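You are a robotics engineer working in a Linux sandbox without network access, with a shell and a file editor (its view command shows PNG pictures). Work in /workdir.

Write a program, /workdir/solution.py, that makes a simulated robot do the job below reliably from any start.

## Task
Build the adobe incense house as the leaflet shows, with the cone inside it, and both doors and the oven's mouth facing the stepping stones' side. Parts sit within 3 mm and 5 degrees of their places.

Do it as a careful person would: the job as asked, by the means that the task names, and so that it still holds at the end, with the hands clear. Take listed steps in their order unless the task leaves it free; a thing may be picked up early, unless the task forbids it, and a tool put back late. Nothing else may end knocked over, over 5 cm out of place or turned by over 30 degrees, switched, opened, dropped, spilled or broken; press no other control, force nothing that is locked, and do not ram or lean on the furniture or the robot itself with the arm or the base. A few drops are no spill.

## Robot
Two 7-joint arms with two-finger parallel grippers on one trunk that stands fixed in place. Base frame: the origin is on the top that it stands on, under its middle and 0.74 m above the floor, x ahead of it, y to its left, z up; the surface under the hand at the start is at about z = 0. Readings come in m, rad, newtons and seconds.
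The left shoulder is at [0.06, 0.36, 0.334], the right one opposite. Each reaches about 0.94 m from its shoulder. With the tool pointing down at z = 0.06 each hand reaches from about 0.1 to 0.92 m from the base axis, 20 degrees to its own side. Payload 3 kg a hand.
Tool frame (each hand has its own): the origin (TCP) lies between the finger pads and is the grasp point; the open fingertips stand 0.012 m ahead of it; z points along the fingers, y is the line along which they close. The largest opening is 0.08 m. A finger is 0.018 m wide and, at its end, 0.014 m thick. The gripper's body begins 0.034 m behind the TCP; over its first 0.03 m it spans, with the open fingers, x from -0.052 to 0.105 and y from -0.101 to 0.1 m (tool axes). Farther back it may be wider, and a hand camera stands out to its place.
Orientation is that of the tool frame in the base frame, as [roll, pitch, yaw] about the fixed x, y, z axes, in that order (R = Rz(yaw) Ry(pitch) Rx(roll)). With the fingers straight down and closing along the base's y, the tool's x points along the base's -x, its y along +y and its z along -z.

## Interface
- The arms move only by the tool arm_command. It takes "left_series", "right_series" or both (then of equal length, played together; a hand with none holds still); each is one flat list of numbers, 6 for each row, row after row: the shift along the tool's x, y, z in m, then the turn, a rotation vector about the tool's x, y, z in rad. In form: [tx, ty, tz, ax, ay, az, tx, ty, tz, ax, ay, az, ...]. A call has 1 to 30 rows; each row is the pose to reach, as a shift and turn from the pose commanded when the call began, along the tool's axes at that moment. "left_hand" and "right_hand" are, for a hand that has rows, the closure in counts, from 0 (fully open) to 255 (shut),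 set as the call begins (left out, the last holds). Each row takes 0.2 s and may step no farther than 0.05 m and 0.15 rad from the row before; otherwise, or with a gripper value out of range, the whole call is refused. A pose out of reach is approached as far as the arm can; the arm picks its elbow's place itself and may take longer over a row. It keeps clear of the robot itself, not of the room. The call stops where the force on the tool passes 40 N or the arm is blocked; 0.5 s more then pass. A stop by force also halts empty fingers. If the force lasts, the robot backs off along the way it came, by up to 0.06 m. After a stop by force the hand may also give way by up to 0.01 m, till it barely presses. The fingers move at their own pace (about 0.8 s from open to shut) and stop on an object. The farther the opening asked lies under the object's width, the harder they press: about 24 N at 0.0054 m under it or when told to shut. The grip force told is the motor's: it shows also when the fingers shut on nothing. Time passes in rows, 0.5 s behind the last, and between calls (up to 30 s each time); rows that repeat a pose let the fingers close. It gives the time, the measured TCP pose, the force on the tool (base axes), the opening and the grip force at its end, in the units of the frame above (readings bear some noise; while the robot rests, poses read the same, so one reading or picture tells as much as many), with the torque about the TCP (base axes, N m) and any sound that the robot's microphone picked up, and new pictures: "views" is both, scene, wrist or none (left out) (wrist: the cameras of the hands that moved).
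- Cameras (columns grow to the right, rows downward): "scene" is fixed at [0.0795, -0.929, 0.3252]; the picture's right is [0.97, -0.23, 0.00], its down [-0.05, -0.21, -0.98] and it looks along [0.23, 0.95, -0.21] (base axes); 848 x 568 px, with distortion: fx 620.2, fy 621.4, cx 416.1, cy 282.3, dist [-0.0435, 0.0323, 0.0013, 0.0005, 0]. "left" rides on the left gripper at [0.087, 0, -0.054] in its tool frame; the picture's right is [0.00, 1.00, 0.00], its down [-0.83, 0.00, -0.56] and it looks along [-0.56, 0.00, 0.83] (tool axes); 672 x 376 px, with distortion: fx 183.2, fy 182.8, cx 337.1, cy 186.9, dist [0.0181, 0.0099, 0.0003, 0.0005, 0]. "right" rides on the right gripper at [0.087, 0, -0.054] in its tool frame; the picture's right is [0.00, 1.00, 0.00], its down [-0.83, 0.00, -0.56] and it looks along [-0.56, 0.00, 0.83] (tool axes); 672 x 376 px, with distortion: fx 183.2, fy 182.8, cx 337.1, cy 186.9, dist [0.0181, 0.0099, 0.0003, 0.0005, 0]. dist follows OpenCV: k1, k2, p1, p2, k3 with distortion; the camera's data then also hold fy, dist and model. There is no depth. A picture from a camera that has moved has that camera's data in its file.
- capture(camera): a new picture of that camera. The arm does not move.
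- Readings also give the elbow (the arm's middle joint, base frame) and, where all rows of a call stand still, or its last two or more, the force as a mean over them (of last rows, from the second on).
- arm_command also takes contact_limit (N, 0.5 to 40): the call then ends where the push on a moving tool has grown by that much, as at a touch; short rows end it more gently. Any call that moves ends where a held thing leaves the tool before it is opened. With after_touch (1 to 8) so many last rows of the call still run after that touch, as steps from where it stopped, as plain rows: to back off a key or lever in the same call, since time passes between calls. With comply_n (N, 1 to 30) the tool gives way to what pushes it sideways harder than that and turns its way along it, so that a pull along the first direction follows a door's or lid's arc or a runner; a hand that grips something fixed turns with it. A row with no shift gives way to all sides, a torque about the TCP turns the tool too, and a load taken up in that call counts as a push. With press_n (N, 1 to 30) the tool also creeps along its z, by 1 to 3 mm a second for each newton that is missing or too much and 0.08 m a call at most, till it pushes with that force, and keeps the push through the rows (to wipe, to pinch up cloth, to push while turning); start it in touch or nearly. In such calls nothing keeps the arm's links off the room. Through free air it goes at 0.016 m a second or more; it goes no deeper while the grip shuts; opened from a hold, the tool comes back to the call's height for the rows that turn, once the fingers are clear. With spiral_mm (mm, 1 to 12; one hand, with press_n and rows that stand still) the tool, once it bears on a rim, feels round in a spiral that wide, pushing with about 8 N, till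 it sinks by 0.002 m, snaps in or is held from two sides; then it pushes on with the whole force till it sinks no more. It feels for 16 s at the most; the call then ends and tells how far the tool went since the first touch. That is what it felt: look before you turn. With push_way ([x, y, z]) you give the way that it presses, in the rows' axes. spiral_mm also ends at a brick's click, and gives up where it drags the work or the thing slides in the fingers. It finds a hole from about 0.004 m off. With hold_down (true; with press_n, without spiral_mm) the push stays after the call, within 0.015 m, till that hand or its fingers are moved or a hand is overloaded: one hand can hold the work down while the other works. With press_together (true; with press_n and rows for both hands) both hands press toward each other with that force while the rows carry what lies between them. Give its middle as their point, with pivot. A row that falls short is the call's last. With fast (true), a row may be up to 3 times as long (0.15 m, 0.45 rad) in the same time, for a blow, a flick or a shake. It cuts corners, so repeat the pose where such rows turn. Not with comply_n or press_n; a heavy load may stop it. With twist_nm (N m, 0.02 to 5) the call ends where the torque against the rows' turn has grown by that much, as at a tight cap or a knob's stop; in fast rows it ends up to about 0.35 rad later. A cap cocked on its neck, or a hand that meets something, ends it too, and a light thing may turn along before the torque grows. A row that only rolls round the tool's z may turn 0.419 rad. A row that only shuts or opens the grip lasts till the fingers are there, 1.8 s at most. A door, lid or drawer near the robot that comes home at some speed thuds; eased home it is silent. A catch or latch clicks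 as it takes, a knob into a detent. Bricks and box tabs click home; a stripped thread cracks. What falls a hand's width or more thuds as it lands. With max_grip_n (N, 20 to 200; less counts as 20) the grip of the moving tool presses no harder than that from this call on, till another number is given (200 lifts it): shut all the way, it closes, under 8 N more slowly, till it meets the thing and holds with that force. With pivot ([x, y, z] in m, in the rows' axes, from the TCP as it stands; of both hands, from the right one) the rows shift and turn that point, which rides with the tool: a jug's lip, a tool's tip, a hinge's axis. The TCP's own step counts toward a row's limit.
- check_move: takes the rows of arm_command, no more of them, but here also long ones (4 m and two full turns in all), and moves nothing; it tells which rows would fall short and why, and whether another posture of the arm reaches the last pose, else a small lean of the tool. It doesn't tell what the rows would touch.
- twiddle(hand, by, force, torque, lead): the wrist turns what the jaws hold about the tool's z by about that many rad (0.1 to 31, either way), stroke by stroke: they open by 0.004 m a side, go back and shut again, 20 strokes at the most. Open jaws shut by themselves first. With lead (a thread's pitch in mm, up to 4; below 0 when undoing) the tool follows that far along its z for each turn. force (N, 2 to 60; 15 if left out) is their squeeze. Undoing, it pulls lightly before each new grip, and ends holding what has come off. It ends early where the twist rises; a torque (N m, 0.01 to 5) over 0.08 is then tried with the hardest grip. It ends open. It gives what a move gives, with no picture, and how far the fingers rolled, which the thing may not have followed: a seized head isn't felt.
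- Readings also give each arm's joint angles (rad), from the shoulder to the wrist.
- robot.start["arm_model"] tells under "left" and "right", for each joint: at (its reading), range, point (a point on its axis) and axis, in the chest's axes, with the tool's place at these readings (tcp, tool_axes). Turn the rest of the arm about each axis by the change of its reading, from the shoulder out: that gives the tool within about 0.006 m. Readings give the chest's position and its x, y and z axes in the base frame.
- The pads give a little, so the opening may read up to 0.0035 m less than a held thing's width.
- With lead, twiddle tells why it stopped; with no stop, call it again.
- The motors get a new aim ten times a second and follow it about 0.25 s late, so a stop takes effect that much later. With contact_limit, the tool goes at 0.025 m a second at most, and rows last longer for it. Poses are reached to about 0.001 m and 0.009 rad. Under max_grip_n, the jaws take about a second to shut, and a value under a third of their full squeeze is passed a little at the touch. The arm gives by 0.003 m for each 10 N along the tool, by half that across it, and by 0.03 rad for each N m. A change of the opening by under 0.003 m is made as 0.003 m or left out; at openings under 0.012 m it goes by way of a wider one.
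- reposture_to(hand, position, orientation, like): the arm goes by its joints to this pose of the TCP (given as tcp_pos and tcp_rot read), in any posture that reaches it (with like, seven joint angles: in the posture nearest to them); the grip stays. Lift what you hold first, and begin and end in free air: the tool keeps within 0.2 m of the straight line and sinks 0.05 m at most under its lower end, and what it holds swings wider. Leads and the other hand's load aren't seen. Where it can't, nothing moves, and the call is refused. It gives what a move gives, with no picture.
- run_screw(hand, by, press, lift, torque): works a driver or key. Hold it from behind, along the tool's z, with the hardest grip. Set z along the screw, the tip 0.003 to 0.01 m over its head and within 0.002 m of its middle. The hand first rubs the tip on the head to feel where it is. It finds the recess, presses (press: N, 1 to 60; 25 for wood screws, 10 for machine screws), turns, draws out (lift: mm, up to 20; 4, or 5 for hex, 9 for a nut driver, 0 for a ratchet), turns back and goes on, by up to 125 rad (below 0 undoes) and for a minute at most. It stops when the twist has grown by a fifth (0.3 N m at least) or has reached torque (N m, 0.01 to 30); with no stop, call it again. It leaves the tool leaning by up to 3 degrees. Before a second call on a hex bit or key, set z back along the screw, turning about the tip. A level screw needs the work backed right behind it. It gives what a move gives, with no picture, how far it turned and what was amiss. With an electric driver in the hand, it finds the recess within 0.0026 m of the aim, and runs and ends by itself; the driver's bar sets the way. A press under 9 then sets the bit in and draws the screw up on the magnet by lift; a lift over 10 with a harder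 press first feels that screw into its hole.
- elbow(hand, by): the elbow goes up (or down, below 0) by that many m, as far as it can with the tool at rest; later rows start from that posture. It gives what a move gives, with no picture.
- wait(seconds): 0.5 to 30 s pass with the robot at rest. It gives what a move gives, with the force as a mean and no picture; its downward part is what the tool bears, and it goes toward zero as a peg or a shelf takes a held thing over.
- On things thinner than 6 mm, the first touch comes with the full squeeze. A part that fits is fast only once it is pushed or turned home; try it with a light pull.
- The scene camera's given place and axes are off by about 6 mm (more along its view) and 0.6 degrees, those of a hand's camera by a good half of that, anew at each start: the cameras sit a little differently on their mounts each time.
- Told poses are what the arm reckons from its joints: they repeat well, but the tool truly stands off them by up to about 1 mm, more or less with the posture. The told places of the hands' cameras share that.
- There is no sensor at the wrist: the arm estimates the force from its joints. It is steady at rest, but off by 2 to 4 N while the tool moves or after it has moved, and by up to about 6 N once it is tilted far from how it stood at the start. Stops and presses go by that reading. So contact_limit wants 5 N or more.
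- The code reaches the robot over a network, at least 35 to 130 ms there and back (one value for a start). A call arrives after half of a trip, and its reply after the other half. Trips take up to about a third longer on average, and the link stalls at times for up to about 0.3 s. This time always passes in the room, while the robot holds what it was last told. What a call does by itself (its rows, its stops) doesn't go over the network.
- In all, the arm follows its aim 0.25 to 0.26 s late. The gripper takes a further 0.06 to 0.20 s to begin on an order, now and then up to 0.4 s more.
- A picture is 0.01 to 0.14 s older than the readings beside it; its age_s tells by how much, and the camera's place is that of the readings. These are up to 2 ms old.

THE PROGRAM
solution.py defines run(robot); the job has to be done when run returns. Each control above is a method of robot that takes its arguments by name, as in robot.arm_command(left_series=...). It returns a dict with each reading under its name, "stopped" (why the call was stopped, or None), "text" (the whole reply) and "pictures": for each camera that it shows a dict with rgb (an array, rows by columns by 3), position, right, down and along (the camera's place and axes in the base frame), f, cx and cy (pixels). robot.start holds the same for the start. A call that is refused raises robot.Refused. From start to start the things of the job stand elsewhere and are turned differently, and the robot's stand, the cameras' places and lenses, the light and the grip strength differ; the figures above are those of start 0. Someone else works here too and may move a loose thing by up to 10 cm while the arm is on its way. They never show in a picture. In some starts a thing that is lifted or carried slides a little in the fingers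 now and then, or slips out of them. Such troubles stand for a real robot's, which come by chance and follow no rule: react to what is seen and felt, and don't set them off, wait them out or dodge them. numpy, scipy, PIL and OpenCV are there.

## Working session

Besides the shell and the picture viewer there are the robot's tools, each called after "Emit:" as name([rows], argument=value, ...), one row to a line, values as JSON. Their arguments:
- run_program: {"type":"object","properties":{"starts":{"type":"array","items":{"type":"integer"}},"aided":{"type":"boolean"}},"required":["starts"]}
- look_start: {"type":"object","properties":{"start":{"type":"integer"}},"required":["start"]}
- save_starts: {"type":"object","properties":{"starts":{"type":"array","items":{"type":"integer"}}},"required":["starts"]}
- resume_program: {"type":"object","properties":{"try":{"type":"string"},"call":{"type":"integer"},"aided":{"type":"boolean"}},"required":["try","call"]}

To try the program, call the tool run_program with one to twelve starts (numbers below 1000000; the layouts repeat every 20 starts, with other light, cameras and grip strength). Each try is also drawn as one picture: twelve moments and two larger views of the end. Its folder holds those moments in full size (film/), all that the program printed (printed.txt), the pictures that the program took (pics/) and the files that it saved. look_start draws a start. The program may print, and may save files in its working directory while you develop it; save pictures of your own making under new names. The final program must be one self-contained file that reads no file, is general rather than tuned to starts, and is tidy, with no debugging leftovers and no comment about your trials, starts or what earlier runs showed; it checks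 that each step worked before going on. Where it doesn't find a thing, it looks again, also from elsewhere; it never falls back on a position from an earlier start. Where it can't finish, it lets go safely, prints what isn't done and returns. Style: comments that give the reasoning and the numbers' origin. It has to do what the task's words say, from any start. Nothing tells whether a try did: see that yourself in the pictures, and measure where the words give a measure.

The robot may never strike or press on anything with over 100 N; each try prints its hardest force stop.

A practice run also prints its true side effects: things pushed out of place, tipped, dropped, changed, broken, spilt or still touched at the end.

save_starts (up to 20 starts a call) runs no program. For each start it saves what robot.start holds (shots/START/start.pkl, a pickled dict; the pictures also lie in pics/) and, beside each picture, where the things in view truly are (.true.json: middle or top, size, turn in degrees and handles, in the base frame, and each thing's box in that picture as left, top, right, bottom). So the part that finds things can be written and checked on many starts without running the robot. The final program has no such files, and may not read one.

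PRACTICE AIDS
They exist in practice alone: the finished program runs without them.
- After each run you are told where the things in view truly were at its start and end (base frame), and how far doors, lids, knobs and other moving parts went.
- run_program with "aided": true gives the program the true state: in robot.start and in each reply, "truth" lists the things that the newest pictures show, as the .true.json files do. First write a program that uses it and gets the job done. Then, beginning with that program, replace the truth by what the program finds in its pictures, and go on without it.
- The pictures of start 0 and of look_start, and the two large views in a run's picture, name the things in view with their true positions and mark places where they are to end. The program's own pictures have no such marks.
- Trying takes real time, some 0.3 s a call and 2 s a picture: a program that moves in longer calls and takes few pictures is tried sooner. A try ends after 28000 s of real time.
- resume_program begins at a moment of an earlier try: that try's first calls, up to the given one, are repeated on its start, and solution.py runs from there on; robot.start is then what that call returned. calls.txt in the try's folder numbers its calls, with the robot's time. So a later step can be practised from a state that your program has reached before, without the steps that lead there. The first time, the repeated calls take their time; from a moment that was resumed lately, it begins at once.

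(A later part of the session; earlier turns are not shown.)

```bash
cd /workdir && cat src/d_view.py src/b_solids.py
```

```text
# ----------------------------------------------------------------------------
# Pictures, and fitting shapes to their edges
# ----------------------------------------------------------------------------

TONE_AXES = np.array([[1, 0, -1], [-0.5, 1, -0.5], [1 / 3, 1 / 3, 1 / 3]], np.float32)
# The range of warmth, greenness and brightness that each material shows, in light and shade.
COLOURS = {
    "table": ((-0.15, 0.06), (-0.05, 0.05), (-0.9, 0.5)),
    "shaded table": ((-0.2, 0.2), (-0.06, 0.06), (-1.2, 0.5)),
    "cream": ((0.055, 0.26), (-0.04, 0.06), (-0.8, 2.0)),
    "sand": ((0.24, 0.57), (0.012, 0.12), (-0.7, 1.2)),
    "adobe": ((0.54, 1.15), (0.005, 0.13), (-1.3, 0.5)),
    "tile": ((0.72, 1.45), (-0.17, -0.022), (-1.5, 0.3)),
    "timber": ((0.32, 1.0), (-0.06, 0.055), (-1.6, -0.2)),
    "char": ((0.1, 0.85), (-0.18, 0.03), (-3.5, -0.62)),
    "soot": ((-0.5, 1.0), (-0.4, 0.3), (-4.0, -1.0)),
    "bore": ((-0.1, 0.2), (-0.08, 0.1), (-3.5, -0.22)),
    "blue": ((-2.2, -0.4), (-0.25, 0.13), (-2.2, 0.4)),
    "teal": ((-2.0, -0.05), (0.14, 0.9), (-1.8, 0.3)),
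    "green": ((-0.1, 0.55), (0.18, 1.2), (-1.8, 0.3)),
}


def membership(colour, tones):
    """How well tones fit a material: 1 well inside its ranges, a half on their borders."""
    share = 1.0
    for axis, (bounds, softness) in enumerate(zip(COLOURS[colour], (0.025, 0.025, 0.15))):
        for bound, sign in zip(bounds, (1, -1)):
            share = share * np.clip(0.5 + sign * (tones[..., axis] - bound) / (softness + 0.15 * abs(bound)), 0, 1)
    return share


def tool_pose(reply, hand):
    return pose(reply[hand + "_tcp_pos"], Rotation.from_euler("xyz", reply[hand + "_tcp_rot"]).as_rotvec())


class Mount:
    """Where a hand camera sits on its tool: as told at the start, and a correction to that.

    Camera poses are reckoned from the tool's reading, so that what is seen and what is
    commanded share one and the same error of the arm."""

    def __init__(self, start, hand):
        picture = start["pictures"][hand]
        axes = np.c_[picture["right"], picture["down"], picture["along"]]
        self.told = inverse(tool_pose(start, hand)) @ pose(picture["position"], Rotation.from_matrix(axes).as_rotvec())
        self.error = np.eye(4)


class View:
    def __init__(self, reply, hand, mount):
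        picture = reply["pictures"][hand]
        self.hand, self.mount = hand, mount
        self.rgb = picture["rgb"]
        self.focal = np.array([picture["f"], picture.get("fy", picture["f"])])
        self.middle = np.array([picture["cx"], picture["cy"]])
        self.distortion = np.array(picture.get("dist", np.zeros(5)), float)
        self.tool = tool_pose(reply, hand)
        self.opening = reply[hand + "_grip_width"]
        self.tones = self.measure_tones()

    def measure_tones(self):
        """Warmth, greenness and brightness of each pixel, as logarithms against the table's grey.

        This takes out the camera's colour cast and exposure. The table is the coolest
        large surface in the room."""
        smooth = cv2.GaussianBlur(self.rgb.astype(np.float32), (0, 0), 0.8)
        pixels = np.mgrid[4:smooth.shape[1]:8, 4:smooth.shape[0]:8].reshape(2, -1).T
        rays = self.rays(pixels)
        spots = self.eye + rays * (self.eye[2] / np.maximum(-rays[:, 2:], 1e-3))
        chosen = (spots[:, 0] > -0.1) & (spots[:, 0] < 0.7) & (np.abs(spots[:, 1]) < 0.6)
        chosen &= cast(BODY + hand_things(self.tool, self.opening), self.eye, rays)[1] < 0
        colours = smooth[pixels[:, 1], pixels[:, 0]][chosen if chosen.sum() > 50 else slice(None)] + 1
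        warmth = np.log(colours[:, 0] / colours[:, 2])
        grey = np.median(colours[warmth > -0.5] if (warmth > -0.5).any() else colours, axis=0)
        centre = np.percentile(np.maximum(warmth, -0.3), 12)
        for _ in range(3):
            near = np.abs(warmth - centre) < 0.035
            if near.any():
                centre, grey = np.median(warmth[near]), np.median(colours[near], axis=0)
        self.grey = grey
        return np.log(smooth / grey + 0.05).astype(np.float32) @ TONE_AXES.T

    @property
    def camera(self):
        return self.tool @ self.mount.told @ self.mount.error

    @property
    def eye(self):
        return self.camera[:3, 3]

    def project(self, points):
        """Pixels of base-frame points; far outside the picture for those behind the camera."""
        local = apply(inverse(self.camera), points)
        flat = np.clip(local[..., :2] / np.maximum(local[..., 2:], 1e-4), -4, 4)
        flat[local[..., 2] < 0.005] = 4
        x, y = flat[..., 0], flat[..., 1]
        k1, k2, p1, p2, k3 = self.distortion
        r2 = np.minimum(x * x + y * y, 5.0)
        radial = 1 + r2 * (k1 + r2 * (k2 + r2 * k3))
        bent = np.stack([x * radial + 2 * p1 * x * y + p2 * (r2 + 2 * x * x),
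                         y * radial + p1 * (r2 + 2 * y * y) + 2 * p2 * x * y], -1)
        return bent * self.focal + self.middle

    def rays(self, pixels):
        flat = (np.asarray(pixels, float).reshape(-1, 1, 2) - self.middle) / self.focal
        flat = cv2.undistortPoints(flat, np.eye(3), self.distortion).reshape(-1, 2)
        return unit(np.c_[flat, np.ones(len(flat))]) @ self.camera[:3, :3].T

    def inside(self, pixels, margin=0):
        size = np.array(self.rgb.shape[1::-1])
        return ((pixels >= margin) & (pixels <= size - 1 - margin)).all(-1)


def sample(image, pixels):
    """Bilinear values of an image at an array of pixels, zero outside it."""
    flat = pixels.reshape(-1, 2).astype(np.float32)
    count = len(flat)
    flat = np.resize(flat, (count // 1024 + 1, 1024, 2))
    values = cv2.remap(image, flat, None, cv2.INTER_LINEAR).reshape(-1, *image.shape[2:])
    return values[:count].reshape(pixels.shape[:-1] + image.shape[2:])


def visible_outline(view, thing, others, spacing=3.0):
    """Points about `spacing` pixels apart on those edges of a thing that the view shows.

    Gives the points, a direction along the edge and one away from the material (all in the
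    thing's frame) and the material's colour."""
    eye = apply(inverse(thing.at), view.eye)
    pixel = 1 / view.focal[0]
    found = []
    for number, item in enumerate(thing.shape.pieces + thing.shape.marks):
        start, end, outward = item.outline(eye)
        if not len(start):
            continue
        middle = (start + end) / 2 - eye
        length = np.linalg.norm(np.cross(end - start, unit(middle)), axis=1) / np.linalg.norm(middle, axis=1)
        total = np.r_[0, np.cumsum(length / pixel)]
        stations = np.arange(spacing / 2, total[-1], spacing)
        edge = np.searchsorted(total, stations) - 1
        share = (stations - total[edge]) / (total[edge + 1] - total[edge])
        found.append((start[edge] + share[:, None] * (end - start)[edge], unit(end - start)[edge], outward[edge],
                      np.full(len(edge), item.colour, object), np.full(len(edge), isinstance(item, Mark)),
                      np.full(len(edge), number)))
    if not found:
        return [np.zeros((0, 3))] * 3 + [np.zeros(0, object), np.zeros(0, bool), np.zeros(0, int)]
    found = [np.concatenate(column) for column in zip(*found)]
    found = [column[view.inside(view.project(apply(thing.at, found[0])), 4)] for column in found]
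    points, _, outward, _, is_mark, _ = found
    distance = np.linalg.norm(points - eye, axis=1)
    scene = [thing] + others + BODY + hand_things(view.tool, view.opening)
    keep = np.ones(len(points), bool)
    for offset in (-2.0, 1.0, 3.0):
        rays = unit(apply(thing.at, points + outward * (offset * pixel * distance)[:, None]) - view.eye)
        depth, index, _ = cast(scene, view.eye, rays)
        if offset < 0:
            keep &= (index == 0) & (~is_mark | (depth > distance - 5 * MM))
        else:
            # Beside an outline there has to be background, not more of the same thing.
            keep &= np.where(index == 0, is_mark | (depth > distance + 15 * MM), depth > distance - 2 * MM)
    return [column[keep] for column in found]


# Brightness, and two colour differences that count 2.5 times as much: shadows change
# brightness alone, the edge of a part nearly always changes colour too.
EDGE_AXES = np.array([[1 / 3, 1 / 3, 1 / 3], [1.25, -1.25, 0], [0.625, 0.625, -1.25]], np.float32)


def measure_edges(view, thing, outline, reach):
    """Look across each outline point, `reach` pixels either way, for the likeliest edge."""
    points, along, outward, colours, is_mark, _ = outline
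    pixels = view.project(apply(thing.at, points))
    tangent = unit(view.project(apply(thing.at, points + along * 1e-4)) - pixels)
    normal = tangent[:, ::-1] * (1, -1)
    normal *= np.sign((normal * (view.project(apply(thing.at, points + outward * 1e-4)) - pixels)).sum(1))[:, None]
    steps = np.arange(-reach - 3, reach + 3.1, 0.5)
    line = pixels[:, None] + normal[:, None] * steps[:, None]
    image = view.rgb.astype(np.float32)
    profile = sum(sample(image, line + tangent[:, None] * side) for side in (-1, 0, 1)) / 3
    change = (profile[:, 4:] - profile[:, :-4]) @ EDGE_AXES.T
    steps, line = steps[2:-2], line[:, 2:-2]
    slope = np.linalg.norm(change, axis=2)
    strength = slope / (ndimage.uniform_filter1d(profile.mean(2), 9, axis=1)[:, 2:-2] + 30)
    score = np.minimum(strength, 0.25) * np.exp(-0.5 * (steps / reach) ** 2)
    score *= view.inside(line, 2) & (strength > 0.04) & (np.abs(steps) <= reach)
    score *= (slope >= np.roll(slope, 1, 1)) & (slope > np.roll(slope, -1, 1))
    score[is_mark] *= change[is_mark, :, 0] + 0.3 * change[is_mark, :, 1] < 0
    for colour in set(colours) & set(COLOURS):
        own = colours == colour
        score[own] *= 0.25 + membership(colour, sample(view.tones, line[own] - 2 * normal[own, None]))
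    score[colours == "pad"] *= change[colours == "pad", :, 0] > 12
    best = np.clip(score.argmax(1), 1, len(steps) - 2)
    rows = np.arange(len(best))
    before, peak, after = (slope[rows, best + k] for k in (-1, 0, 1))
    offset = steps[best] + 0.25 * (after - before) / np.maximum(2 * peak - before - after, 1e-6)
    weight = np.minimum(strength[rows, best] / 0.15, 1) * (score[rows, best] > 0)
    return normal, pixels + normal * np.where(weight > 0, offset, 0)[:, None], weight


class Freedom:
    """Things that may move together, about the axes of a frame, by about the given spreads."""

    def __init__(self, things, frame, shifts, turns):
        self.things, self.frame = list(things), frame.copy()
        self.spread = np.r_[shifts, turns].astype(float) + 1e-7
        self.total = np.zeros(6)

    def move(self, step):
        change = self.frame @ pose(step[:3], step[3:]) @ inverse(self.frame)
        self.frame = change @ self.frame
        for thing in self.things:
            thing.at = change @ thing.at
        self.total += step


def pad_outline(view):
    """Points on the four clean edges of each dark finger pad, in the tool frame."""
    tip, heel, far_heel = PAD_CORNERS * MM + (0, view.opening / 2, 0)
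    inward = np.array([0, -6 * MM, 0])
    edges = [(tip + inward, tip, (0, 0, 1)), (tip, heel, (0, 1, 0)),
             (heel, far_heel, (0, 1, 0)), (far_heel, far_heel + inward, (0, 0, -1))]
    columns = [], [], []
    for (start, end, outward), side in itertools.product(np.array(edges), (1, -1)):
        for share in np.linspace(0.2, 0.8, 8):
            for column, value in zip(columns, (start + share * (end - start), unit(end - start), outward)):
                column.append(value * (1, side, 1))
    count = len(columns[0])
    return [np.array(column) for column in columns] + [np.full(count, "pad", object), np.zeros(count, bool), np.zeros(count, int)]


def fit(views, freedoms, others=(), reaches=(8, 4, 2.5, 2), mount_spread=None):
    """Move the things till their outlines lie on the pictures' edges (robust Gauss-Newton).

    With mount_spread the camera's mount is solved for too, tied to the tool by the finger pads.
    Each freedom is left with `seen` (outline points in view), `support` (the share of them
    that lie on an edge) and `sigma` (how well each of its axes is fixed)."""
    things = [thing for freedom in freedoms for thing in freedom.things]
    calibrating = mount_spread is not None
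    spread = np.concatenate([f.spread for f in freedoms] + [mount_spread] * calibrating)
    total = np.concatenate([f.total for f in freedoms] + [np.zeros(6)] * calibrating)
    for reach in reaches:
        batches = []
        for view in views:
            outlines = [(number, thing, visible_outline(view, thing, [t for t in things + list(others) if t is not thing]))
                        for number, freedom in enumerate(freedoms) for thing in freedom.things]
            if calibrating:
                outlines.append((None, Thing("pads", None, view.tool), pad_outline(view)))
            batches += [(view, number, thing, outline[0], *measure_edges(view, thing, outline, reach))
                        for number, thing, outline in outlines if len(outline[0])]
        for softness in (1.0, 0.5, 0.3, 0.3):
            normal_matrix, pull = np.diag(spread ** -2.0), -total / spread ** 2
            tally = np.zeros((len(freedoms), 2))
            for view, number, thing, points, normal, target, weight in batches:
                world, camera = apply(thing.at, points), view.camera
                miss = ((target - view.project(world)) * normal).sum(1)
                local = apply(inverse(camera), world)
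                scaled = normal * view.focal / local[:, 2:]
                gradient = np.c_[scaled, -(scaled * local[:, :2]).sum(1) / local[:, 2]]
                rows = np.zeros((len(points), len(spread) // 6, 6))
                if number is not None:
                    frame = freedoms[number].frame
                    own = gradient @ camera[:3, :3].T @ frame[:3, :3]
                    rows[:, number] = np.c_[own, np.cross(apply(inverse(frame), world), own)]
                    tally[number] += len(points), ((weight > 0) & (np.abs(miss) < 1.3)).sum()
                if calibrating:
                    rows[:, -1] = -np.c_[gradient, np.cross(local, gradient)]
                rows = rows.reshape(len(points), -1)
                # Neighbouring points err together, so each counts as good to one pixel only.
                trust = weight / (1 + (miss / max(reach * softness, 0.6)) ** 2) ** 2
                # Blur and glare make a whole outline look up to 0.6 pixels fatter or thinner, which
                # must not be taken for a change of distance.
                lever, inertia = rows.T @ trust, trust.sum() + 0.6 ** -2
                normal_matrix += (rows.T * trust) @ rows - np.outer(lever, lever) / inertia
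                pull += rows.T @ (trust * miss) - lever * (trust @ miss) / inertia
            step = np.linalg.solve(normal_matrix, pull)
            total += step
            for freedom, own_step in zip(freedoms, step.reshape(-1, 6)):
                freedom.move(own_step)
            if calibrating:
                views[0].mount.error = views[0].mount.error @ pose(step[-6:-3], step[-3:])
    sigmas = np.sqrt(np.diag(np.linalg.inv(normal_matrix))).reshape(-1, 6)
    for freedom, (seen, matched), sigma in zip(freedoms, tally, sigmas):
        freedom.seen, freedom.support, freedom.sigma = seen, matched / max(seen, 1), sigma


# ----------------------------------------------------------------------------
# Solids. Every shape is a union of convex pieces, which makes outlines, sight
# lines and clearances simple plane tests.
# ----------------------------------------------------------------------------

class Piece:
    """The convex hull of some points (given in mm), in one colour."""

    def __init__(self, points, colour):
        self.points = np.asarray(points, float) * MM
        self.colour = colour
        hull = ConvexHull(self.points)
        self.faces = hull.equations
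        self.planes = np.unique(hull.equations.round(6), axis=0)
        face, corner = np.nonzero(hull.neighbors > np.arange(len(hull.neighbors))[:, None])
        self.edge_faces = np.c_[face, hull.neighbors[face, corner]]
        self.edge_ends = np.c_[hull.simplices[face, (corner + 1) % 3],
                               hull.simplices[face, (corner + 2) % 3]]
        self.centre = self.points.mean(0)
        self.radius = np.linalg.norm(self.points - self.centre, axis=1).max()

    def hit(self, eye, rays):
        """Distance along each unit ray to the piece, inf for a miss."""
        depth = np.full(len(rays), np.inf)
        to_centre = self.centre - eye
        near = to_centre @ to_centre - (rays @ to_centre) ** 2 < self.radius ** 2
        if near.any():
            slope = rays[near] @ self.planes[:, :3].T
            slope[slope == 0] = 1e-12
            reach = -(self.planes[:, :3] @ eye + self.planes[:, 3]) / slope
            enter = np.where(slope < 0, reach, 0).max(1)
            leave = np.where(slope > 0, reach, np.inf).min(1)
            depth[near] = np.where(enter < leave, enter, np.inf)
        return depth

    def outline(self, eye):
        """Edges between faces that look toward the eye and faces that look away."""
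        lit = self.faces[:, :3] @ eye + self.faces[:, 3] > 0
        ends = self.edge_ends[lit[self.edge_faces[:, 0]] != lit[self.edge_faces[:, 1]]]
        start, end = self.points[ends[:, 0]], self.points[ends[:, 1]]
        outward = unit(np.cross(end - start, start - eye))
        return start, end, outward * np.sign((outward * (start - self.centre)).sum(1))[:, None]


class Mark:
    """The rim of a hole or a patch: a line (mm) on a surface of the given colour.

    Seen from outside, the hole or patch lies to the left of the line."""

    def __init__(self, line, facing, colour):
        line = np.asarray(line, float) * MM
        self.start, self.end, self.colour = line[:-1], line[1:], colour
        self.facing = np.broadcast_to(facing, line.shape)[:-1]

    def outline(self, eye):
        # Under 12 degrees a rim is too foreshortened to be measured.
        seen = (unit(eye - self.start) * self.facing).sum(1) > 0.2
        start, end = self.start[seen], self.end[seen]
        return start, end, unit(np.cross(self.facing[seen], end - start))


def block(xs, ys, zs, colour, rounding=0.0):
    low, high = np.array([xs, ys, zs], float).T
    ball = unit(np.array([d for d in itertools.product((0, 1), repeat=3) if any(d)], float))
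    points = []
    for signs in itertools.product((-1, 1), repeat=3):
        corner = (low + high) / 2 + np.array(signs) * ((high - low) / 2 - rounding)
        points.append(corner + ball * signs * rounding)
    return Piece(np.vstack(points), colour)


def circle(x, y, z, radius, sides=32):
    angles = np.linspace(0, 2 * np.pi, sides + 1)
    return np.c_[x + radius * np.cos(angles), y + radius * np.sin(angles), np.full(sides + 1, z)]


def rectangle(x, y, z, length, width):
    corners = [(-1, -1), (1, -1), (1, 1), (-1, 1), (-1, -1)]
    return np.array([(x + a * length / 2, y + b * width / 2, z) for a, b in corners])


def turned(profile, colour, x=0.0, y=0.0, sides=32):
    """A body of revolution from (radius, height) pairs."""
    return Piece(np.vstack([circle(x, y, z, r, sides) for r, z in profile]), colour)


class Shape:
    def __init__(self, pieces, marks=()):
        self.pieces, self.marks = list(pieces), list(marks)
        self.points = np.vstack([piece.points for piece in self.pieces])
        self.low, self.high = self.points.min(0), self.points.max(0)
        self.centre = (self.low + self.high) / 2
        self.radius = np.linalg.norm(self.points - self.centre, axis=1).max()

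    def scatter(self, nearest, farthest):
        """Up to a hundred random points that lie so far outside."""
        points = np.random.default_rng(0).uniform(self.low - farthest, self.high + farthest, (4000, 3))
        away = self.distance(points)
        return points[(away > nearest) & (away < farthest)][:100]

    def bulk(self):
        return self.scatter(-np.inf, 0)

    def distance(self, points):
        """About how far outside the points lie; negative inside."""
        return np.min([(points @ piece.planes[:, :3].T + piece.planes[:, 3]).max(1) for piece in self.pieces], axis=0)


class Thing:
    """A shape at a pose in the base frame."""

    def __init__(self, name, shape, at):
        self.name, self.shape, self.at = name, shape, at

    @property
    def centre(self):
        return apply(self.at, self.shape.centre)

    @property
    def points(self):
        return apply(self.at, self.shape.points)

    def moved(self, at):
        return Thing(self.name, self.shape, at)


def cast(things, eye, rays):
    """For each ray the distance to the first thing, that thing's index and its colour there."""
    depth = np.full(len(rays), np.inf)
    index = np.full(len(rays), -1)
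    colour = np.full(len(rays), "", object)
    for number, thing in enumerate(things):
        to_centre = thing.centre - eye
        near = np.nonzero(to_centre @ to_centre - (rays @ to_centre) ** 2 < thing.shape.radius ** 2)[0]
        if not len(near):
            continue
        own_eye, own_rays = apply(inverse(thing.at), eye), rays[near] @ thing.at[:3, :3]
        for piece in thing.shape.pieces:
            reach = piece.hit(own_eye, own_rays)
            first = reach < depth[near]
            depth[near[first]], index[near[first]], colour[near[first]] = reach[first], number, piece.colour
    return depth, index, colour


def top_heights(things, points):
    """The height of the topmost of the things, or else of the table, at each point's x and y."""
    eye = np.r_[points[0, :2], 100]
    rays = unit(points * (1, 1, 0) - eye)
    return np.maximum(eye[2] + rays[:, 2] * cast(things, eye, rays)[0], 0)


def overlap(thing, other):
    """The share of a thing's bulk that lies within another."""
    return np.mean(other.shape.distance(apply(inverse(other.at) @ thing.at, thing.shape.bulk)) < 0)
```

```bash
cd /workdir && cat src/e_find.py dev/hook.py
```

```text
# ----------------------------------------------------------------------------
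# Finding things
# ----------------------------------------------------------------------------

# A patch is there if this share of it has its colour: the doors are thin teal frames.
PATCH_SHARE = {"teal": 0.04, "soot": 0.15}


class Overview:
    """A view redrawn without distortion, so that a level plane maps to it by a homography."""

    def __init__(self, view):
        self.view = view
        self.lens = np.array([[view.focal[0], 0, view.middle[0]], [0, view.focal[1], view.middle[1]], [0, 0, 1]])
        self.size = view.rgb.shape[1::-1]
        self.tones = cv2.undistort(view.tones, self.lens, view.distortion)
        self.filled = cv2.undistort(np.ones(view.rgb.shape[:2], np.float32), self.lens, view.distortion) > 0.99
        self.covers = {}

    def cover(self, things):
        """A picture of the height at which each sight line meets one of these things."""
        view, (width, height) = self.view, self.size
        pixels = np.mgrid[:height // 4, :width // 4][::-1].reshape(2, -1).T * 4 + 1.5
        rays = unit(np.c_[(pixels - view.middle) / view.focal, np.ones(len(pixels))]) @ view.camera[:3, :3].T
        depth = np.full(len(rays), np.inf)
        for thing in things + BODY + hand_things(view.tool, view.opening):
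            key = id(thing.shape), thing.at.tobytes()
            if key not in self.covers:
                self.covers[key] = cast([thing], view.eye, rays)[0].astype(np.float32)
            depth = np.minimum(depth, self.covers[key])
        heights = np.where(np.isfinite(depth), view.eye[2] + rays[:, 2] * np.minimum(depth, 9), -1)
        heights = ndimage.maximum_filter(np.where(rays[:, 2] < -0.1, heights, 1).reshape(height // 4, width // 4), 3)
        return np.where(self.filled, cv2.resize(heights, self.size, interpolation=cv2.INTER_NEAREST), 1).astype(np.float32)

    def level(self, image, xs, ys, z, outside):
        """What the image shows at the cells of a level grid."""
        grid = np.array([[xs[1] - xs[0], 0, xs[0]], [0, ys[1] - ys[0], ys[0]], [0, 0, z], [0, 0, 1]])
        homography = self.lens @ inverse(self.view.camera)[:3] @ grid
        return cv2.warpPerspective(image, homography, (len(xs), len(ys)), None,
                                   cv2.INTER_LINEAR | cv2.WARP_INVERSE_MAP, borderValue=outside)


def level_weights(overviews, covers, xs, ys, z):
    """How much each view counts at the cells of a level grid: the nearer the more, and nothing where it is blocked."""
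    weights = []
    for overview, cover in zip(overviews, covers):
        eye, along = overview.view.eye, overview.view.camera[:3, 2]
        dx, dy, dz = np.float32(xs - eye[0])[None], np.float32(ys - eye[1])[:, None], z - eye[2]
        clear = (overview.level(cover, xs, ys, z, 1) < z) & (dx * along[0] + dy * along[1] + dz * along[2] > 0.01)
        weights.append(clear * 0.3 ** 2 / np.maximum(dx ** 2 + dy ** 2 + dz ** 2, 0.15 ** 2))
    return np.float32(weights)


def level_scores(overviews, weights, maps, xs, ys, z):
    """How well each cell suits the inside of a thing whose colour the maps show, and the air beside it.

    A point inside a thing has its colour from every side; a point just beside it has
    another colour from at least one side."""
    shares = np.array([overview.level(image, xs, ys, z, 0) for overview, image in zip(overviews, maps)])
    inside = (shares * weights).sum(0) / (weights.sum(0) + 0.15 * np.sqrt(len(overviews)))
    return np.float32([inside, np.where(weights.any(0), 1 - np.where(weights > 0, shares, 1).min(0), 0.7)])


def section(things, z, half, cell):
    """The colours of some things where a level plane cuts them, on a square grid of cells."""
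    axis = np.arange(-half, half + 1) * cell
    points = np.stack(np.broadcast_arrays(axis[None], axis[:, None], z), -1)
    colours = np.full(points.shape[:2], "", "U8")
    for thing in things:
        own = apply(inverse(thing.at), points)
        for piece in thing.shape.pieces:
            near = ((own >= piece.points.min(0)) & (own <= piece.points.max(0))).all(-1)
            near[near] = (own[near] @ piece.planes[:, :3].T + piece.planes[:, 3]).max(1) < 0
            colours[near] = piece.colour
    return colours


def propose(overviews, things, others, area, turns, count=3):
    """The likeliest places (score, pose) in an area (x0, x1, y0, y1) for a rigid group of things.

    Four level sections through the group are scored at every place and turn."""
    points = np.vstack([thing.points for thing in things])
    radius = np.linalg.norm(points[:, :2], axis=1).max()
    cell = 3 * MM if radius < 80 * MM else 5 * MM
    half = int((radius + 10 * MM) / cell) + 1
    xs, ys = (np.arange(low - half * cell, high + half * cell, cell) for low, high in (area[:2], area[2:]))
    covers = [overview.cover(others) for overview in overviews]
    size = [fft.next_fast_len(len(axis), True) for axis in (ys, xs)]
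    maps, layers = {}, []
    for z in points[:, 2].min() + np.ptp(points[:, 2]) * np.array([0.18, 0.3, 0.65, 0.95]):
        weights = level_weights(overviews, covers, xs, ys, z)
        # The section is cut three times finer than the grid, so that thin things keep their weight.
        colours = section(things, z, 3 * half + 1, cell / 3)
        for colour in sorted(set(np.unique(colours)) & set(COLOURS)):
            if colour not in maps:
                maps[colour] = [np.float32(membership(colour, overview.tones)) for overview in overviews]
            scores = level_scores(overviews, weights, maps[colour], xs, ys, z)
            away = ndimage.distance_transform_edt(colours != colour) * cell / 3
            masks = [cv2.blur(np.float32(mask), (3, 3)) for mask in (away == 0, (away > 2 * MM) & (away < 9 * MM))]
            share = (away == 0).sum() / np.isin(colours, list(COLOURS)).sum()
            layers.append((min(1, 0.15 + share), fft.rfft2(scores, size), masks))
    best = np.zeros((len(ys) - 2 * half, len(xs) - 2 * half))
    best_turn = np.zeros_like(best)
    for turn in turns:
        matrix = cv2.getRotationMatrix2D((3 * half + 1.0,) * 2, -turn / DEG, 1)
        total = 0
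        for weight, spectra, masks in layers:
            kernels = np.array([cv2.warpAffine(mask, matrix, mask.shape)[1::3, 1::3] for mask in masks])
            kernels /= kernels.sum((1, 2), keepdims=True) + 1e-6
            means = fft.irfft2(spectra * fft.rfft2(kernels, size).conj(), size)
            total = total + weight * np.log(means[:, :best.shape[0], :best.shape[1]].prod(0) + 0.1)
        total = np.exp(total / sum(layer[0] for layer in layers)) - 0.1
        best_turn[total > best] = turn
        best = np.maximum(best, total)
    found = []
    for _ in range(count):
        row, column = np.unravel_index(best.argmax(), best.shape)
        found.append((best[row, column], flat_pose(xs[column + half], ys[row + half], best_turn[row, column])))
        cv2.circle(best, (int(column), int(row)), min(half, int(50 * MM / cell)), 0, -1)
    return found


def colour_match(views, things, others):
    """For each colour of the things: how many pixels should show it, and the share that do."""
    tally = {}
    for view in views:
        pixels = view.project(np.vstack([thing.points for thing in things]))
        low, high = np.maximum(pixels.min(0), 1), np.minimum(pixels.max(0), np.array(view.rgb.shape[1::-1]) - 2)
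        if (high - low).min() < 2:
            continue
        step = max(1.0, np.sqrt(np.prod(high - low) / 2500))
        pixels = np.mgrid[low[0]:high[0]:step, low[1]:high[1]:step].reshape(2, -1).T
        _, index, colours = cast(things + others + BODY + hand_things(view.tool, view.opening), view.eye, view.rays(pixels))
        own = (index >= 0) & (index < len(things))
        for colour in set(colours[own]) & set(COLOURS):
            shares = membership(colour, sample(view.tones, pixels[own & (colours == colour)]))
            tally[colour] = tally.get(colour, 0) + np.array([len(shares), shares.sum()]) * step ** 2
    return {colour: (area, matched / area) for colour, (area, matched) in tally.items()}


def nearest_views(views, things, others, count):
    """The views that show the most of the things' outlines."""
    centre = np.mean([thing.centre for thing in things], axis=0)
    views = [view for view in views if view.inside(view.project(centre), -60)]
    shown = [sum(len(visible_outline(view, thing, others, 6)[0]) for thing in things) for view in views]
    return [views[number] for number in np.argsort(shown)[::-1][:count] if shown[number] > 2]


def settle(views, things, others, slack=5 * MM, reaches=(6, 4, 2.5, 2)):
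    """Fit a group that rests on something level; gives the share of its outline that is borne out."""
    freedom = Freedom(things, flat_pose(*things[0].centre[:2]), (slack, slack, 0.6 * MM), (0, 0, 8 * DEG))
    if views:
        fit(views, [freedom], others, reaches)
    return freedom.support if views and freedom.seen >= 12 else 0.0


def locate(overviews, things, others, area, turns, sketch=None, count=5):
    """The group at its best-supported place in the area, and that support.

    The true place has at least 70 % of its outline on edges; look-alikes stay well under that."""
    views = [overview.view for overview in overviews]
    best = None, 0.0
    proposals = propose(overviews, sketch or things, others, area, turns, count)
    for score, at in proposals:
        if score < max(0.2, 0.65 * proposals[0][0]) or best[1] > 0.75:
            break
        trial = [thing.moved(at @ thing.at) for thing in things]
        support = settle(nearest_views(views, trial, others, 5), trial, others)
        if support > best[1]:
            best = trial, support
    return best


def patch_evidence(views, thing, others):
    """A door's teal or the mouth's black counts for a pose where it shows, and against it where it is missing."""
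    return sum(area * (share - PATCH_SHARE[colour])
               for colour, (area, share) in colour_match(views, [thing], others).items() if colour in PATCH_SHARE)


def edge_evidence(views, thing, others):
    """Each point of the outline counts for a pose if it lies on an edge, and otherwise against it; rims count most."""
    total = 0.0
    for view in views:
        outline = visible_outline(view, thing, others, 1.5)
        if len(outline[0]):
            total += (measure_edges(view, thing, outline, 1.5)[2] - 0.4) @ np.where(outline[4], 1, 0.4)
    return total


def has_patch(thing):
    return any(piece.colour in PATCH_SHARE for piece in thing.shape.pieces)


def heading_margin(views, thing, others, ways):
    """Turn the thing to the best of so many headings that look alike; gives the lead of that one."""
    turns = np.arange(ways) * 2 * np.pi / ways
    evidence = patch_evidence if has_patch(thing) else edge_evidence
    scores = np.array([evidence(views, thing.moved(thing.at @ flat_pose(0, 0, turn)), others) for turn in turns])
    best = scores.argmax()
    thing.at = thing.at @ flat_pose(0, 0, turns[best])
    return scores[best] - scores[np.abs(wrap(turns - turns[best])) > 45 * DEG].max()


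def borne_out(views, thing, others):
    """How many points of the thing's outline the views show, and the share of them that lie on an edge."""
    freedom = Freedom([thing.moved(thing.at)], thing.at, (0, 0, 0), (0, 0, 0))
    fit(views, [freedom], others, (2.5,))
    return freedom.seen, freedom.support


CELL = 3 * MM
QUARTER_TURNS = Rotation.create_group("O")


def colour_maps(overviews, part):
    colours = {piece.colour for piece in part.shape.pieces}
    return [np.float32(np.max([membership(colour, overview.tones) for colour in colours], 0)) for overview in overviews]


def colour_spots(overviews, part, others):
    """Up to three places where a lost part's colours show with nothing known to account for them, likeliest first."""
    xs, ys = np.arange(-0.05, 0.7, CELL), np.arange(-0.65, 0.65, CELL)
    covers, maps = [overview.cover(others) for overview in overviews], colour_maps(overviews, part)
    # It may lie on the table or on one of the bases. Few parts roll farther than 0.2 m.
    scores = np.max([level_scores(overviews, level_weights(overviews, covers, xs, ys, z), maps, xs, ys, z)[0]
                     for z in (6 * MM, 20 * MM)], 0)
    scores = cv2.GaussianBlur(scores, (0, 0), 1.5) / (1 + (np.hypot(xs - part.centre[0], ys[:, None] - part.centre[1]) / 0.25) ** 2)
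    for _ in range(3):
        row, column = np.unravel_index(scores.argmax(), scores.shape)
        if scores[row, column] > 0.25:
            print(f"     spot {part.name} {scores[row, column]:.2f} {xs[column]:.3f} {ys[row]:.3f}")  # DEV
            yield np.array([xs[column], ys[row], 0])
        cv2.circle(scores, (int(column), int(row)), int(60 * MM / CELL), 0, -1)


def colour_volumes(overviews, part, others, point):
    """For a box of cells round a point: the level scores for a part's colours, the heights above what is
    known to be there, and the box's first corner."""
    xs, ys, zs = point[0] + np.arange(-50, 51) * CELL, point[1] + np.arange(-50, 51) * CELL, np.arange(-1, 45) * CELL
    covers, maps = [overview.cover(others) for overview in overviews], colour_maps(overviews, part)
    # These views are so near that a single one would count as proof.
    inside, beside = np.transpose([level_scores(overviews, level_weights(overviews, covers, xs, ys, z) / 4, maps, xs, ys, z)
                                   for z in zs], (1, 3, 2, 0))
    inside[..., 0], beside[..., 0] = -1, 0.7
    ground = top_heights(others, np.stack(np.broadcast_arrays(xs[:, None], ys, 0), -1).reshape(-1, 3))
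    return inside, beside, zs - ground.reshape(len(xs), len(ys), 1), np.array([xs[0], ys[0], zs[0]])


def rough_poses(part, inside, beside, heights, corner, level):
    """The three likeliest poses of a part, either lying level on one of its six sides or anyhow.

    A crowd of random poses climbs toward those in which the part's inside has its colour and the air beside it has not."""
    random, shape = np.random.default_rng(0), part.shape
    shell = shape.scatter(2 * MM, 8 * MM)
    outward = unit(np.transpose([shape.distance(shell + axis * MM) - shape.distance(shell - axis * MM) for axis in (X, Y, Z)]))
    probes = shape.bulk - shape.centre, shell - shape.centre

    def score(centres, turns):
        body, air = (((turns.as_matrix() @ own.T + (centres - corner)[..., None]) / CELL).transpose(1, 0, 2) for own in probes)
        coloured, clear, height = (ndimage.map_coordinates(volume, cells, order=1, mode="nearest")
                                   for volume, cells in ((inside, body), (beside, air), (heights, body)))
        # Views from above tell nothing of the air over and under a part, and leave its height open;
        # but it most likely lies on something that is known.
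        sideways = (1.05 - (turns.as_matrix()[:, 2] @ outward.T) ** 2) ** 2
        floating = np.clip(height.min(1) / (12 * MM), 0.1, 1)
        return np.maximum(coloured.mean(1), 0) ** 1.5 * np.average(clear, 1, sideways) * (1 - 0.4 * floating)

    cells = np.indices(inside.shape).reshape(3, -1).T * CELL
    chances = np.maximum(inside, 0).ravel() ** 4 * np.exp(-np.linalg.norm(cells - (0.15, 0.15, 0), axis=1) / 0.05)
    centres = corner + random.choice(cells, 2400, p=chances / chances.sum())
    axes = Z if level else np.ones(3)
    turns = Rotation.from_rotvec(random.normal(0, 4, centres.shape) * axes) * QUARTER_TURNS[random.integers(24, size=len(centres))]
    scores = score(centres, turns)
    for step in np.geomspace(1, 0.05, 70):
        trial = centres + random.normal(0, step * shape.radius / 5, centres.shape)
        trial_turns = Rotation.from_rotvec(random.normal(0, step * 0.4, centres.shape) * axes) * turns
        scores = np.c_[scores, score(trial, trial_turns)]
        better, kept = scores.argmax(1)[:, None] > 0, np.argsort(-scores.max(1))[:int(len(scores) * 0.965)]
        centres, scores = np.where(better, trial, centres)[kept], scores.max(1)[kept]
        turns = Rotation.from_quat(np.where(better, trial_turns.as_quat(), turns.as_quat())[kept])
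    found = []
    for centre, turn, own_score in zip(centres, turns.as_rotvec(), scores):
        trial = part.moved(pose(centre, turn) @ pose(-shape.centre))
        if own_score > max(0.5 * scores[0], 0.12) and all(overlap(trial, other) < 0.7 for other in found):
            found.append(trial)
            print(f"       rough {level} {own_score:.2f}", show(pose(centre, turn))) if len(found) < 4 and os.environ.get("V") else 0  # DEV
    return found[:3]


def look_alikes(thing):
    """The thing, turned about its middle in each way that leaves the box round it much the same."""
    size, middle, found = thing.shape.high - thing.shape.low, pose(thing.shape.centre), {}
    for turn in QUARTER_TURNS:
        axes = turn.as_matrix().round() + 0.0
        if np.abs(np.abs(axes) @ size - size).max() < 14 * MM:
            key = axes[:, 2] if thing.name in ROUND + ("oven",) else np.abs(axes[:, 0]) if thing.name == "beam" else axes
            found.setdefault(key.tobytes(), thing.moved(thing.at @ middle @ pose(turn=turn.as_rotvec()) @ inverse(middle)))
    return list(found.values())


def recognise(overviews, part, others, point):
    """The evidence for a part's best pose near a point, any way up, that pose's support, and the part in that pose."""
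    views = [overview.view for overview in overviews]

    def judged(trial, reaches):
        fit(views, [freedom := Freedom([trial], pose(trial.centre), [5 * MM] * 3, [10 * DEG] * 3)], others, reaches)
        if any(overlap(trial, other) > 0.6 for other in others):
            return 0, 0, trial
        # Where nothing tells one end from the other, upright is likeliest. The oven's mouth is left for later.
        evidence = edge_evidence(views, trial, others) + 8 * trial.at[2, 2]
        if has_patch(trial) and trial.name != "oven":
            evidence += patch_evidence(views, trial, others) / 4
        return evidence, freedom.support, trial

    volumes = colour_volumes(overviews, part, others, point)
    trials = rough_poses(part, *volumes, True) + rough_poses(part, *volumes, False) if volumes[0].max() > 0.4 else []
    if np.linalg.norm((part.centre - point)[:2]) < 0.15:
        trials.append(part.moved(part.at))
    results = [judged(trial, (8, 5, 3, 2)) for trial in trials] or [(0, 0, None)]
    for _ in range(2):
        best = max(results, key=lambda result: result[0])
        if best[1] > 0.35:
            results += [judged(trial, (6, 4, 2.5, 2)) for trial in look_alikes(best[2])]
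            print("     alikes", part.name, *[f"{e:.0f}/{s:.2f}/{tilt_of(t.at) / DEG:.0f}" for e, s, t in sorted(results, key=lambda result: -result[0])[:8]])  # DEV
        if max(result[0] for result in results) < best[0] + 20:
            break
    return max(results, key=lambda result: result[0])


# ---------------- development only
import os, pickle, time, traceback, builtins, re
np.set_printoptions(precision=1, suppress=True, linewidth=200, floatmode="fixed", sign=" ")
RECORDS = []
def show(a):
    a = np.asarray(a)
    v = np.r_[a[:3, 3] * 1000, Rotation.from_matrix(a[:3, :3]).as_rotvec() / DEG] if a.ndim == 2 else np.r_[a[:3] * 1000, a[3:] / DEG]
    return "[" + " ".join(f"{x:.1f}" for x in v) + "]"
def show_check(hand, rows, reply):
    t = reply[hand + " hand would fall short"]; m = re.search(r"\(row (\d+): ([^;]*); ([^;]*)", t)
    print("   check:", hand, f"{m.group(1)}/{len(rows)}", show(rows[int(m.group(1)) - 1]), m.group(2), m.group(3)) if m else print("   check:", t)
def record(tag, view, world, freedoms):
    print("    ", tag, f"#{view.number}" if view is not None else "", *[f"| {f.things[0].name} {f.seen:.0f} {f.support:.2f} {show(f.total)}" for f in freedoms])
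    if view is not None:
        RECORDS.append((tag, view.number, [(i.name, i.at.copy(), None if i.base is None else i.base.name) for i in world.items if i.found], [[i.name for i in f.things] for f in freedoms]))
LOG = []
def print(*a):
    LOG.append(" ".join(str(x) for x in a))
VIEWS = []
_view_init = View.__init__
def _init(self, reply, hand, mount):
    _view_init(self, reply, hand, mount)
    self.number = len(VIEWS)
    r = dict(reply); p = dict(r["pictures"][hand]); p["rgb"] = cv2.imencode(".png", p["rgb"])[1]; r["pictures"] = {hand: p}
    VIEWS.append((hand, r))
View.__init__ = _init
_Builder_init = Builder.__init__
def _binit(self, robot):
    _Builder_init(self, robot); globals()["B"] = self
Builder.__init__ = _binit
CALLS = []
class Spy:
    def __init__(self, robot): self._r = robot
    def __getattr__(self, name):
        f = getattr(self._r, name)
        if name in ("start", "Refused"): return f
        def g(**k):
            r = f(**k); CALLS.append((name, len(LOG), k, {a: b for a, b in r.items() if a != "pictures"}))
            if r.get("stopped") or any("sound" in a or "heard" in a for a in r): print("      call", len(CALLS), name, r.get("stopped"), [(a, r[a]) for a in r if "sound" in a or "heard" in a])
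            return r
        return g
_run = run
def run(robot):
    t0 = time.time()
    try:
        _run(Spy(robot))
    except Exception:
        print("CRASH " + traceback.format_exc())
    finally:
        pickle.dump((VIEWS, RECORDS, {a.hand: (a.mount.told, a.mount.error) for a in B.arms}), open("rec.pkl", "wb"))
        pickle.dump(CALLS, open("calls.pkl", "wb"))
        open("log.txt", "w").write("\n".join(LOG) + "\n")
        builtins.print("real", round(time.time() - t0), "cpu", round(time.process_time()), "seated", len(B.world.seated), "troubles", [l[15:] for l in LOG if l.startswith("Looking again")][:6], [l[:80] for l in LOG if l.startswith(("Not done", "CRASH"))])
```

```bash
cd /workdir && ls runs | tail -12; grep -n "== right wall\|== left wall" runs/022_start82/log.txt | head; awk '/== left wall/{f=1} f{print NR": "$0}' runs/022_start82/log.txt | head -90 | cut -c1-220
```

```text
021_start61
021_start63
021_start64
021_start66
021_start67
021_start68
022_start71
022_start76
022_start80
022_start82
022_start89
022_start93
128:== left wall 415.8
200:== left wall 518.1
128: == left wall 415.8
129:   plan short wall left cost 0.7 [364.5 36.4 58.0 -90.3 -0.0 0.0] [227.5 -43.7 56.6 -182.2 0.2 0.1] 6 4 0.18
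130:      measure short wall #46 | short wall 64 0.95 [-0.2 -2.4 0.1 -0.0 0.0 -0.3]
131:        newest 63 0.92
132:      measure short wall #47 | short wall 143 0.94 [0.0 2.7 0.6 0.0 0.0 -0.2]
133:        newest 82 0.90
134:      feel [-0.4 0.3 0.2 -0.1 0.2 -0.1] False [1.8, -0.1, 3.7] 0.022
135:      measure short wall #48 | short wall 180 0.99 [-0.0 -0.0 0.7 -0.0 0.0 0.2]
136:        newest 46 0.96
137:      trim [-0.3 0.3 0.2 -0.3 0.2 -0.1]
138:    grip short wall 0.0098 22.9 [1.8, -0.2, 3.8]
139:      held 1.00 [0.1 -0.0 -0.1 0.0 -0.0 -0.0]
140:      track #50 0.96 0.96 
141:      house #50 | plinth 475 0.88 [-0.1 -0.2 -0.1 0.1 -0.0 0.2]
142:      guides  | door wall 128 0.84 [0.0 0.0 -0.0 -0.0 0.0 -0.3] | plain wall 134 0.89 [0.0 0.1 -0.0 -0.0 -0.0 -0.2]
143:      feel [-0.6 0.6 0.0 -0.2 -0.2 -0.5] False [1.6, 1.8, 4.0] 0.0098
144:      track #51 0.92 0.92 
145:      house #51 | plinth 480 0.91 [-0.1 0.3 0.2 0.1 -0.1 0.0]
146:      guides  | door wall 134 0.85 [0.0 0.1 -0.0 -0.0 0.0 -0.2] | plain wall 140 0.89 [0.0 -0.0 0.0 -0.0 0.0 -0.1]
147:      lean [ 0.0  0.0]
148:      trim [-0.1 0.1 -0.3 0.0 0.2 -0.1]
149:      feel [0.4 0.3 -0.0 0.0 0.2 -0.1] False [0.9, 1.4, 3.3] 0.0098
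150:    lowered left wall: 30.0 mm left (0, 0) 0.0
151:      track #52 1.00 1.00 
152:      house #52 | plinth 186 0.98 [-0.3 -0.3 0.1 0.2 0.0 0.1]
153:      lean [ 0.3  0.3]
154:      trim [0.2 -0.5 0.1 -0.0 -0.1 0.0]
155:      feel [-0.0 -0.3 -0.1 -0.0 -0.1 0.0] False [0.3, 1.1, 2.4] 0.0098
156:    lowered left wall: 9.9 mm left (0, 0) 0.0
157:      track #53 1.00 1.00 
158:      house #53 | plinth 157 0.76 [0.4 -1.1 0.1 0.2 0.1 1.0]
159:      lean [-2.2  2.5]
160:      trim [0.1 0.3 0.4 -0.0 0.1 0.2]
161:       call 276 arm_command stopped in row 9 (left hand): the force on the tool changed by as much as was asked; the commanded pose now lies on the row's line, as far along as the tool got []
162:      feel [0.3 -0.3 7.1 -0.0 -0.2 0.3] True [2.2, 0.2, 4.9] 0.0098
163:    lowered left wall: 5.6 mm left (0, 0) -0.9
164:      track #54 1.00 1.00 
165:      house #54 | plinth 155 0.76 [0.3 -0.0 0.3 0.0 0.1 -0.1]
166:      lean [ 2.1  2.3]
167:      trim [0.0 -0.2 -0.0 -0.0 -0.1 -0.1]
168:       call 282 arm_command stopped in row 7 (left hand): the force on the tool changed by as much as was asked; the commanded pose now lies on the row's line, as far along as the tool got []
169:      feel [0.3 -0.3 7.3 -0.0 0.0 0.3] True [1.6, 1.2, 4.6] 0.0098
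170:    lowered left wall: 5.8 mm left (0, 0) -1.7
171:      track #55 1.00 1.00 
172:      house #55 | plinth 158 0.79 [-0.3 0.2 -0.1 0.1 0.0 0.0]
173:      lean [-4.5  2.3]
174:      trim [-0.4 -0.3 0.5 0.4 0.1 0.4]
175:       call 289 arm_command stopped in row 6 (left hand): the force on the tool changed by as much as was asked; the commanded pose now lies on the row's line, as far along as the tool got []
176:      feel [-0.3 -0.1 7.5 -0.1 0.2 0.3] True [0.6, -0.3, 4.4] 0.0098
177:    lowered left wall: 6.0 mm left (-0.8, 0) -2.5
178:      track #56 1.00 1.00 
179:      house #56 | plinth 161 0.81 [0.1 0.0 0.0 0.0 0.0 0.0]
180:      lean [-4.5  2.5]
181:      trim [0.3 -0.6 -0.3 -0.1 0.3 0.3]
182:       call 296 arm_command stopped in row 6 (left hand): the force on the tool changed by as much as was asked; the commanded pose now lies on the row's line, as far along as the tool got []
183:      feel [0.7 -0.5 7.4 -0.1 0.3 0.3] True [-0.2, 0.1, 4.7] 0.0098
184:    lowered left wall: 5.9 mm left (0.8, 0) -3.4
185:      track #57 1.00 1.00 
186:      house #57 | plinth 163 0.81 [-0.0 -0.2 -0.2 -0.1 0.0 -0.2]
187:      lean [-4.9  2.1]
188:      trim [0.1 -0.2 0.1 0.1 0.1 -0.2]
189:       call 301 arm_command stopped in row 5 (left hand): the force on the tool changed by as much as was asked; the commanded pose now lies on the row's line, as far along as the tool got []
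190:      feel [0.3 -0.7 7.7 0.1 0.1 -0.1] True [-0.6, 0.6, 3.5] 0.0098
191:    lowered left wall: 6.2 mm left (0, 0.8) -4.2
192:      track #58 1.00 1.00 
193:      house #58 | plinth 162 0.80 [-0.0 0.1 0.2 0.0 -0.0 0.2]
194:      lean [-4.2  2.3]
195:      trim [0.1 0.1 0.1 -0.1 0.2 -0.2]
196:       call 307 arm_command stopped in row 6 (left hand): the force on the tool changed by as much as was asked; the commanded pose now lies on the row's line, as far along as the tool got []
197:      feel [0.1 -0.1 7.3 -0.1 0.2 -0.2] True [1.1, 1.7, 3.0] 0.0098
198:    lowered left wall: 5.8 mm left (0, -0.8) -5.0
199: Looking again: the left wall does not go in.
200: == left wall 518.1
201:      posture left [0.483, -0.258, -1.164, 2.1, -0.26, 1.154, -1.784]
202:      posture right [0.485, -0.26, -1.168, 2.101, -0.26, 1.152, -1.789]
203:   search leaflet 0.97 [436.4 -774.6 0.1 -0.0 0.0 -0.1]
204:      shown door wall 282 0.37
205:   has left its base: door wall
206:      shown plain wall 311 0.90
207:      shown short wall 86 0.92
208:      shown beam 194 0.98
209:      shown beam 183 0.97
210:      shown beam 168 0.96
211:      shown holder 33 0.88
212:      shown cone 16 0.94
213:   look plan right cost 11.9 [197.7 -85.8 128.9 240.0 20.0 -0.0]
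214:   look plan right cost 12.5 [202.1 -94.8 128.9 180.0 20.0 0.0]
215:   look plan right cost 13.0 [183.0 -80.0 131.0 120.0 0.0 0.0]
216:   look plan right cost 12.7 [199.7 -79.2 131.0 60.0 0.0 0.0]
217:   look plan right cost 13.3 [208.7 -93.3 131.0 -0.0 0.0 0.0]
```

```bash
cd /workdir && cat dev/rl.py dev/sp.py dev/ed.py; cat dev/t49.py
```

```text
exec(open('/workdir/dev/dl.py').read())
exec(open('/workdir/dev/hook.py').read().split('def record')[0])
class Rec:
    def __init__(s,d):
        s.VIEWS,s.R,M=pickle.load(open(glob.glob(f'/workdir/runs/{d}*/rec.pkl')[0],'rb')); s.M={}
        for h,(a,b) in M.items():
            m=Mount.__new__(Mount); m.told,m.error=a,b; s.M[h]=m
    def view(s,n):
        h,r=s.VIEWS[n]; r=dict(r); p=dict(r['pictures'][h]); p['rgb']=cv2.imdecode(p['rgb'],1); r['pictures']={h:p}
        v=View(r,h,s.M[h]); v.reply=r; return v
    def things(s,k): return [make(n,at.copy()) for n,at,b in s.R[k][2]]
    def find(s,tag): return [k for k,r in enumerate(s.R) if tag in r[0]]
    def pic(s,k,scale=2,crop=None,only=None):
        T=s.things(k); names=only or sum(s.R[k][3],[])
        return draw(s.view(s.R[k][1]),[t for t in T if t.name in names],[t for t in T if t.name not in names],scale,crop)
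exec(open('/workdir/dev/rl.py').read())
r=Rec(sys.argv[1]); ims=[]
crop=eval(os.environ.get('CROP','(520,440)')); sc=float(os.environ.get('SC',2))
for n in sys.argv[2:]:
    raw=n.endswith('r'); n=int(n.rstrip('r')); ks=[k for k,x in enumerate(r.R) if x[1]==n]
    if ks and not raw: ims.append(r.pic(ks[-1],sc,crop))
    else:
        im=draw(r.view(n),[],[],sc); c=eval(os.environ.get('AT','(336,250)'))
        ims.append(cv2.getRectSubPix(im,crop,(c[0]*sc,c[1]*sc)))
sheet(ims,min(len(ims),int(os.environ.get('COLS',3))))
def sub(f,a,b,n=1):
    f='/workdir/src/'+{'a':'a_head','b':'b_solids','c':'c_shapes','d':'d_view','e':'e_find','f':'f_arm','g':'g_plan','h':'h_world','i':'i_job'}[f]+'.py'
    s=open(f).read(); assert s.count(a)>=1,(f,a); assert n==0 or s.count(a)==n,(f,a,s.count(a)); open(f,'w').write(s.replace(a,b))
# offline turning plans: each kind in each rest on open table
exec(open('/workdir/dev/dl.py').read())
exec(open('/workdir/dev/hook.py').read().split('def record')[0])
exec(open('/workdir/dev/plan_dry.py').read())
class R:
    class Refused(Exception): pass
    def check_move(s,**k): return {}
LAY=pickle.load(open('dev/layouts.pkl','rb')); st=int(sys.argv[1]); rnd=np.random.default_rng(st)
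r=R(); r.start=pickle.load(open(f'shots/{st}/start.pkl','rb')); arms=[Arm(r,h) for h in SIDE]
for a in arms:
    t=tool_at(a.home); a.reply=dict(a.reply); a.reply[a.hand+'_tcp_pos']=t[:3,3]; a.reply[a.hand+'_tcp_rot']=Rotation.from_matrix(t[:3,:3]).as_euler('xyz')
def rest_on(part,up,at):
    # settle on the hull face nearest to this attitude
    P=part.shape.points; H=ConvexHull(P); d=-np.array(up,float); c=part.shape.bulk.mean(0)
    for _ in range(300):
        low=P[(P@d).argmax()]; arm=(low-c); arm-=d*(arm@d); d=unit(d-0.01*unit(arm)*min(1,np.linalg.norm(arm)/0.002))
    n=H.equations[(H.equations[:,:3]@d).argmax(),:3]
    R_=Rotation.align_vectors([-Z],[n])[0].as_rotvec(); T=at@pose(turn=R_)@pose(-part.shape.centre)
    return lifted(T,-part.moved(T).points[:,2].min())
CASES=[('holder',Y),('holder',-Z),('cone',Y),('chimney',Y),('chimney',-Z),('oven',Y),('oven',-Z+0.1*Y),('cactus',Y),('room',X),('room',Y),('room',-Z),('roof',-Z),('short wall',Y),('short wall',X),('plain wall',Y),('door wall',-Y),('door wall',X)]
for kind,up in CASES:
    if sys.argv[2:] and kind not in sys.argv[2:]: continue
    w=dry(r,LAY[st],arms,True); part=w.loose(kind)[0]; part.base=None; part.found=False
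    spot=w.free_spots(part)[rnd.integers(36)][1]@flat_pose(0,0,rnd.uniform(0,1)); part.at=at_rest(part.moved(rest_on(part,up,spot)),[]); part.found=True
    print('==',kind,up,'tilt',round(tilt_of(part.at)/DEG),show(part.at))
    for step in range(4):
        if part.upright: break
        t0=time.time(); goals=w.free_spots(part); p=plan_transfer(arms,[part],goals,w)
        if not p: print('  NO PLAN',len(pick_options(arms,part,Obstacles(w.apart_from([part]))))); break
        o=min(Placing(goals,Obstacles(w.apart_from([part]))).options(p[1],part,p[2],p[2].tool),key=lambda o:o[0])
        upv=o[1][2,:3]; best=max((u for ups,_,_ in RESTS[kind] for u in ups),key=lambda u:u@upv)
        print('    hold',show(p[2].tool),'w',p[2].width*1000,'released up',np.round(upv,2).tolist(),f'{time.time()-t0:.0f}s',flush=True)
        c=apply(o[1],part.shape.centre); T=pose(c,Rotation.align_vectors([Z],[o[1][:3,:3]@best])[0].as_rotvec())@pose(-c)@o[1]
        part.at=at_rest(part.moved(lifted(T,-part.moved(T).points[:,2].min())),[])
```

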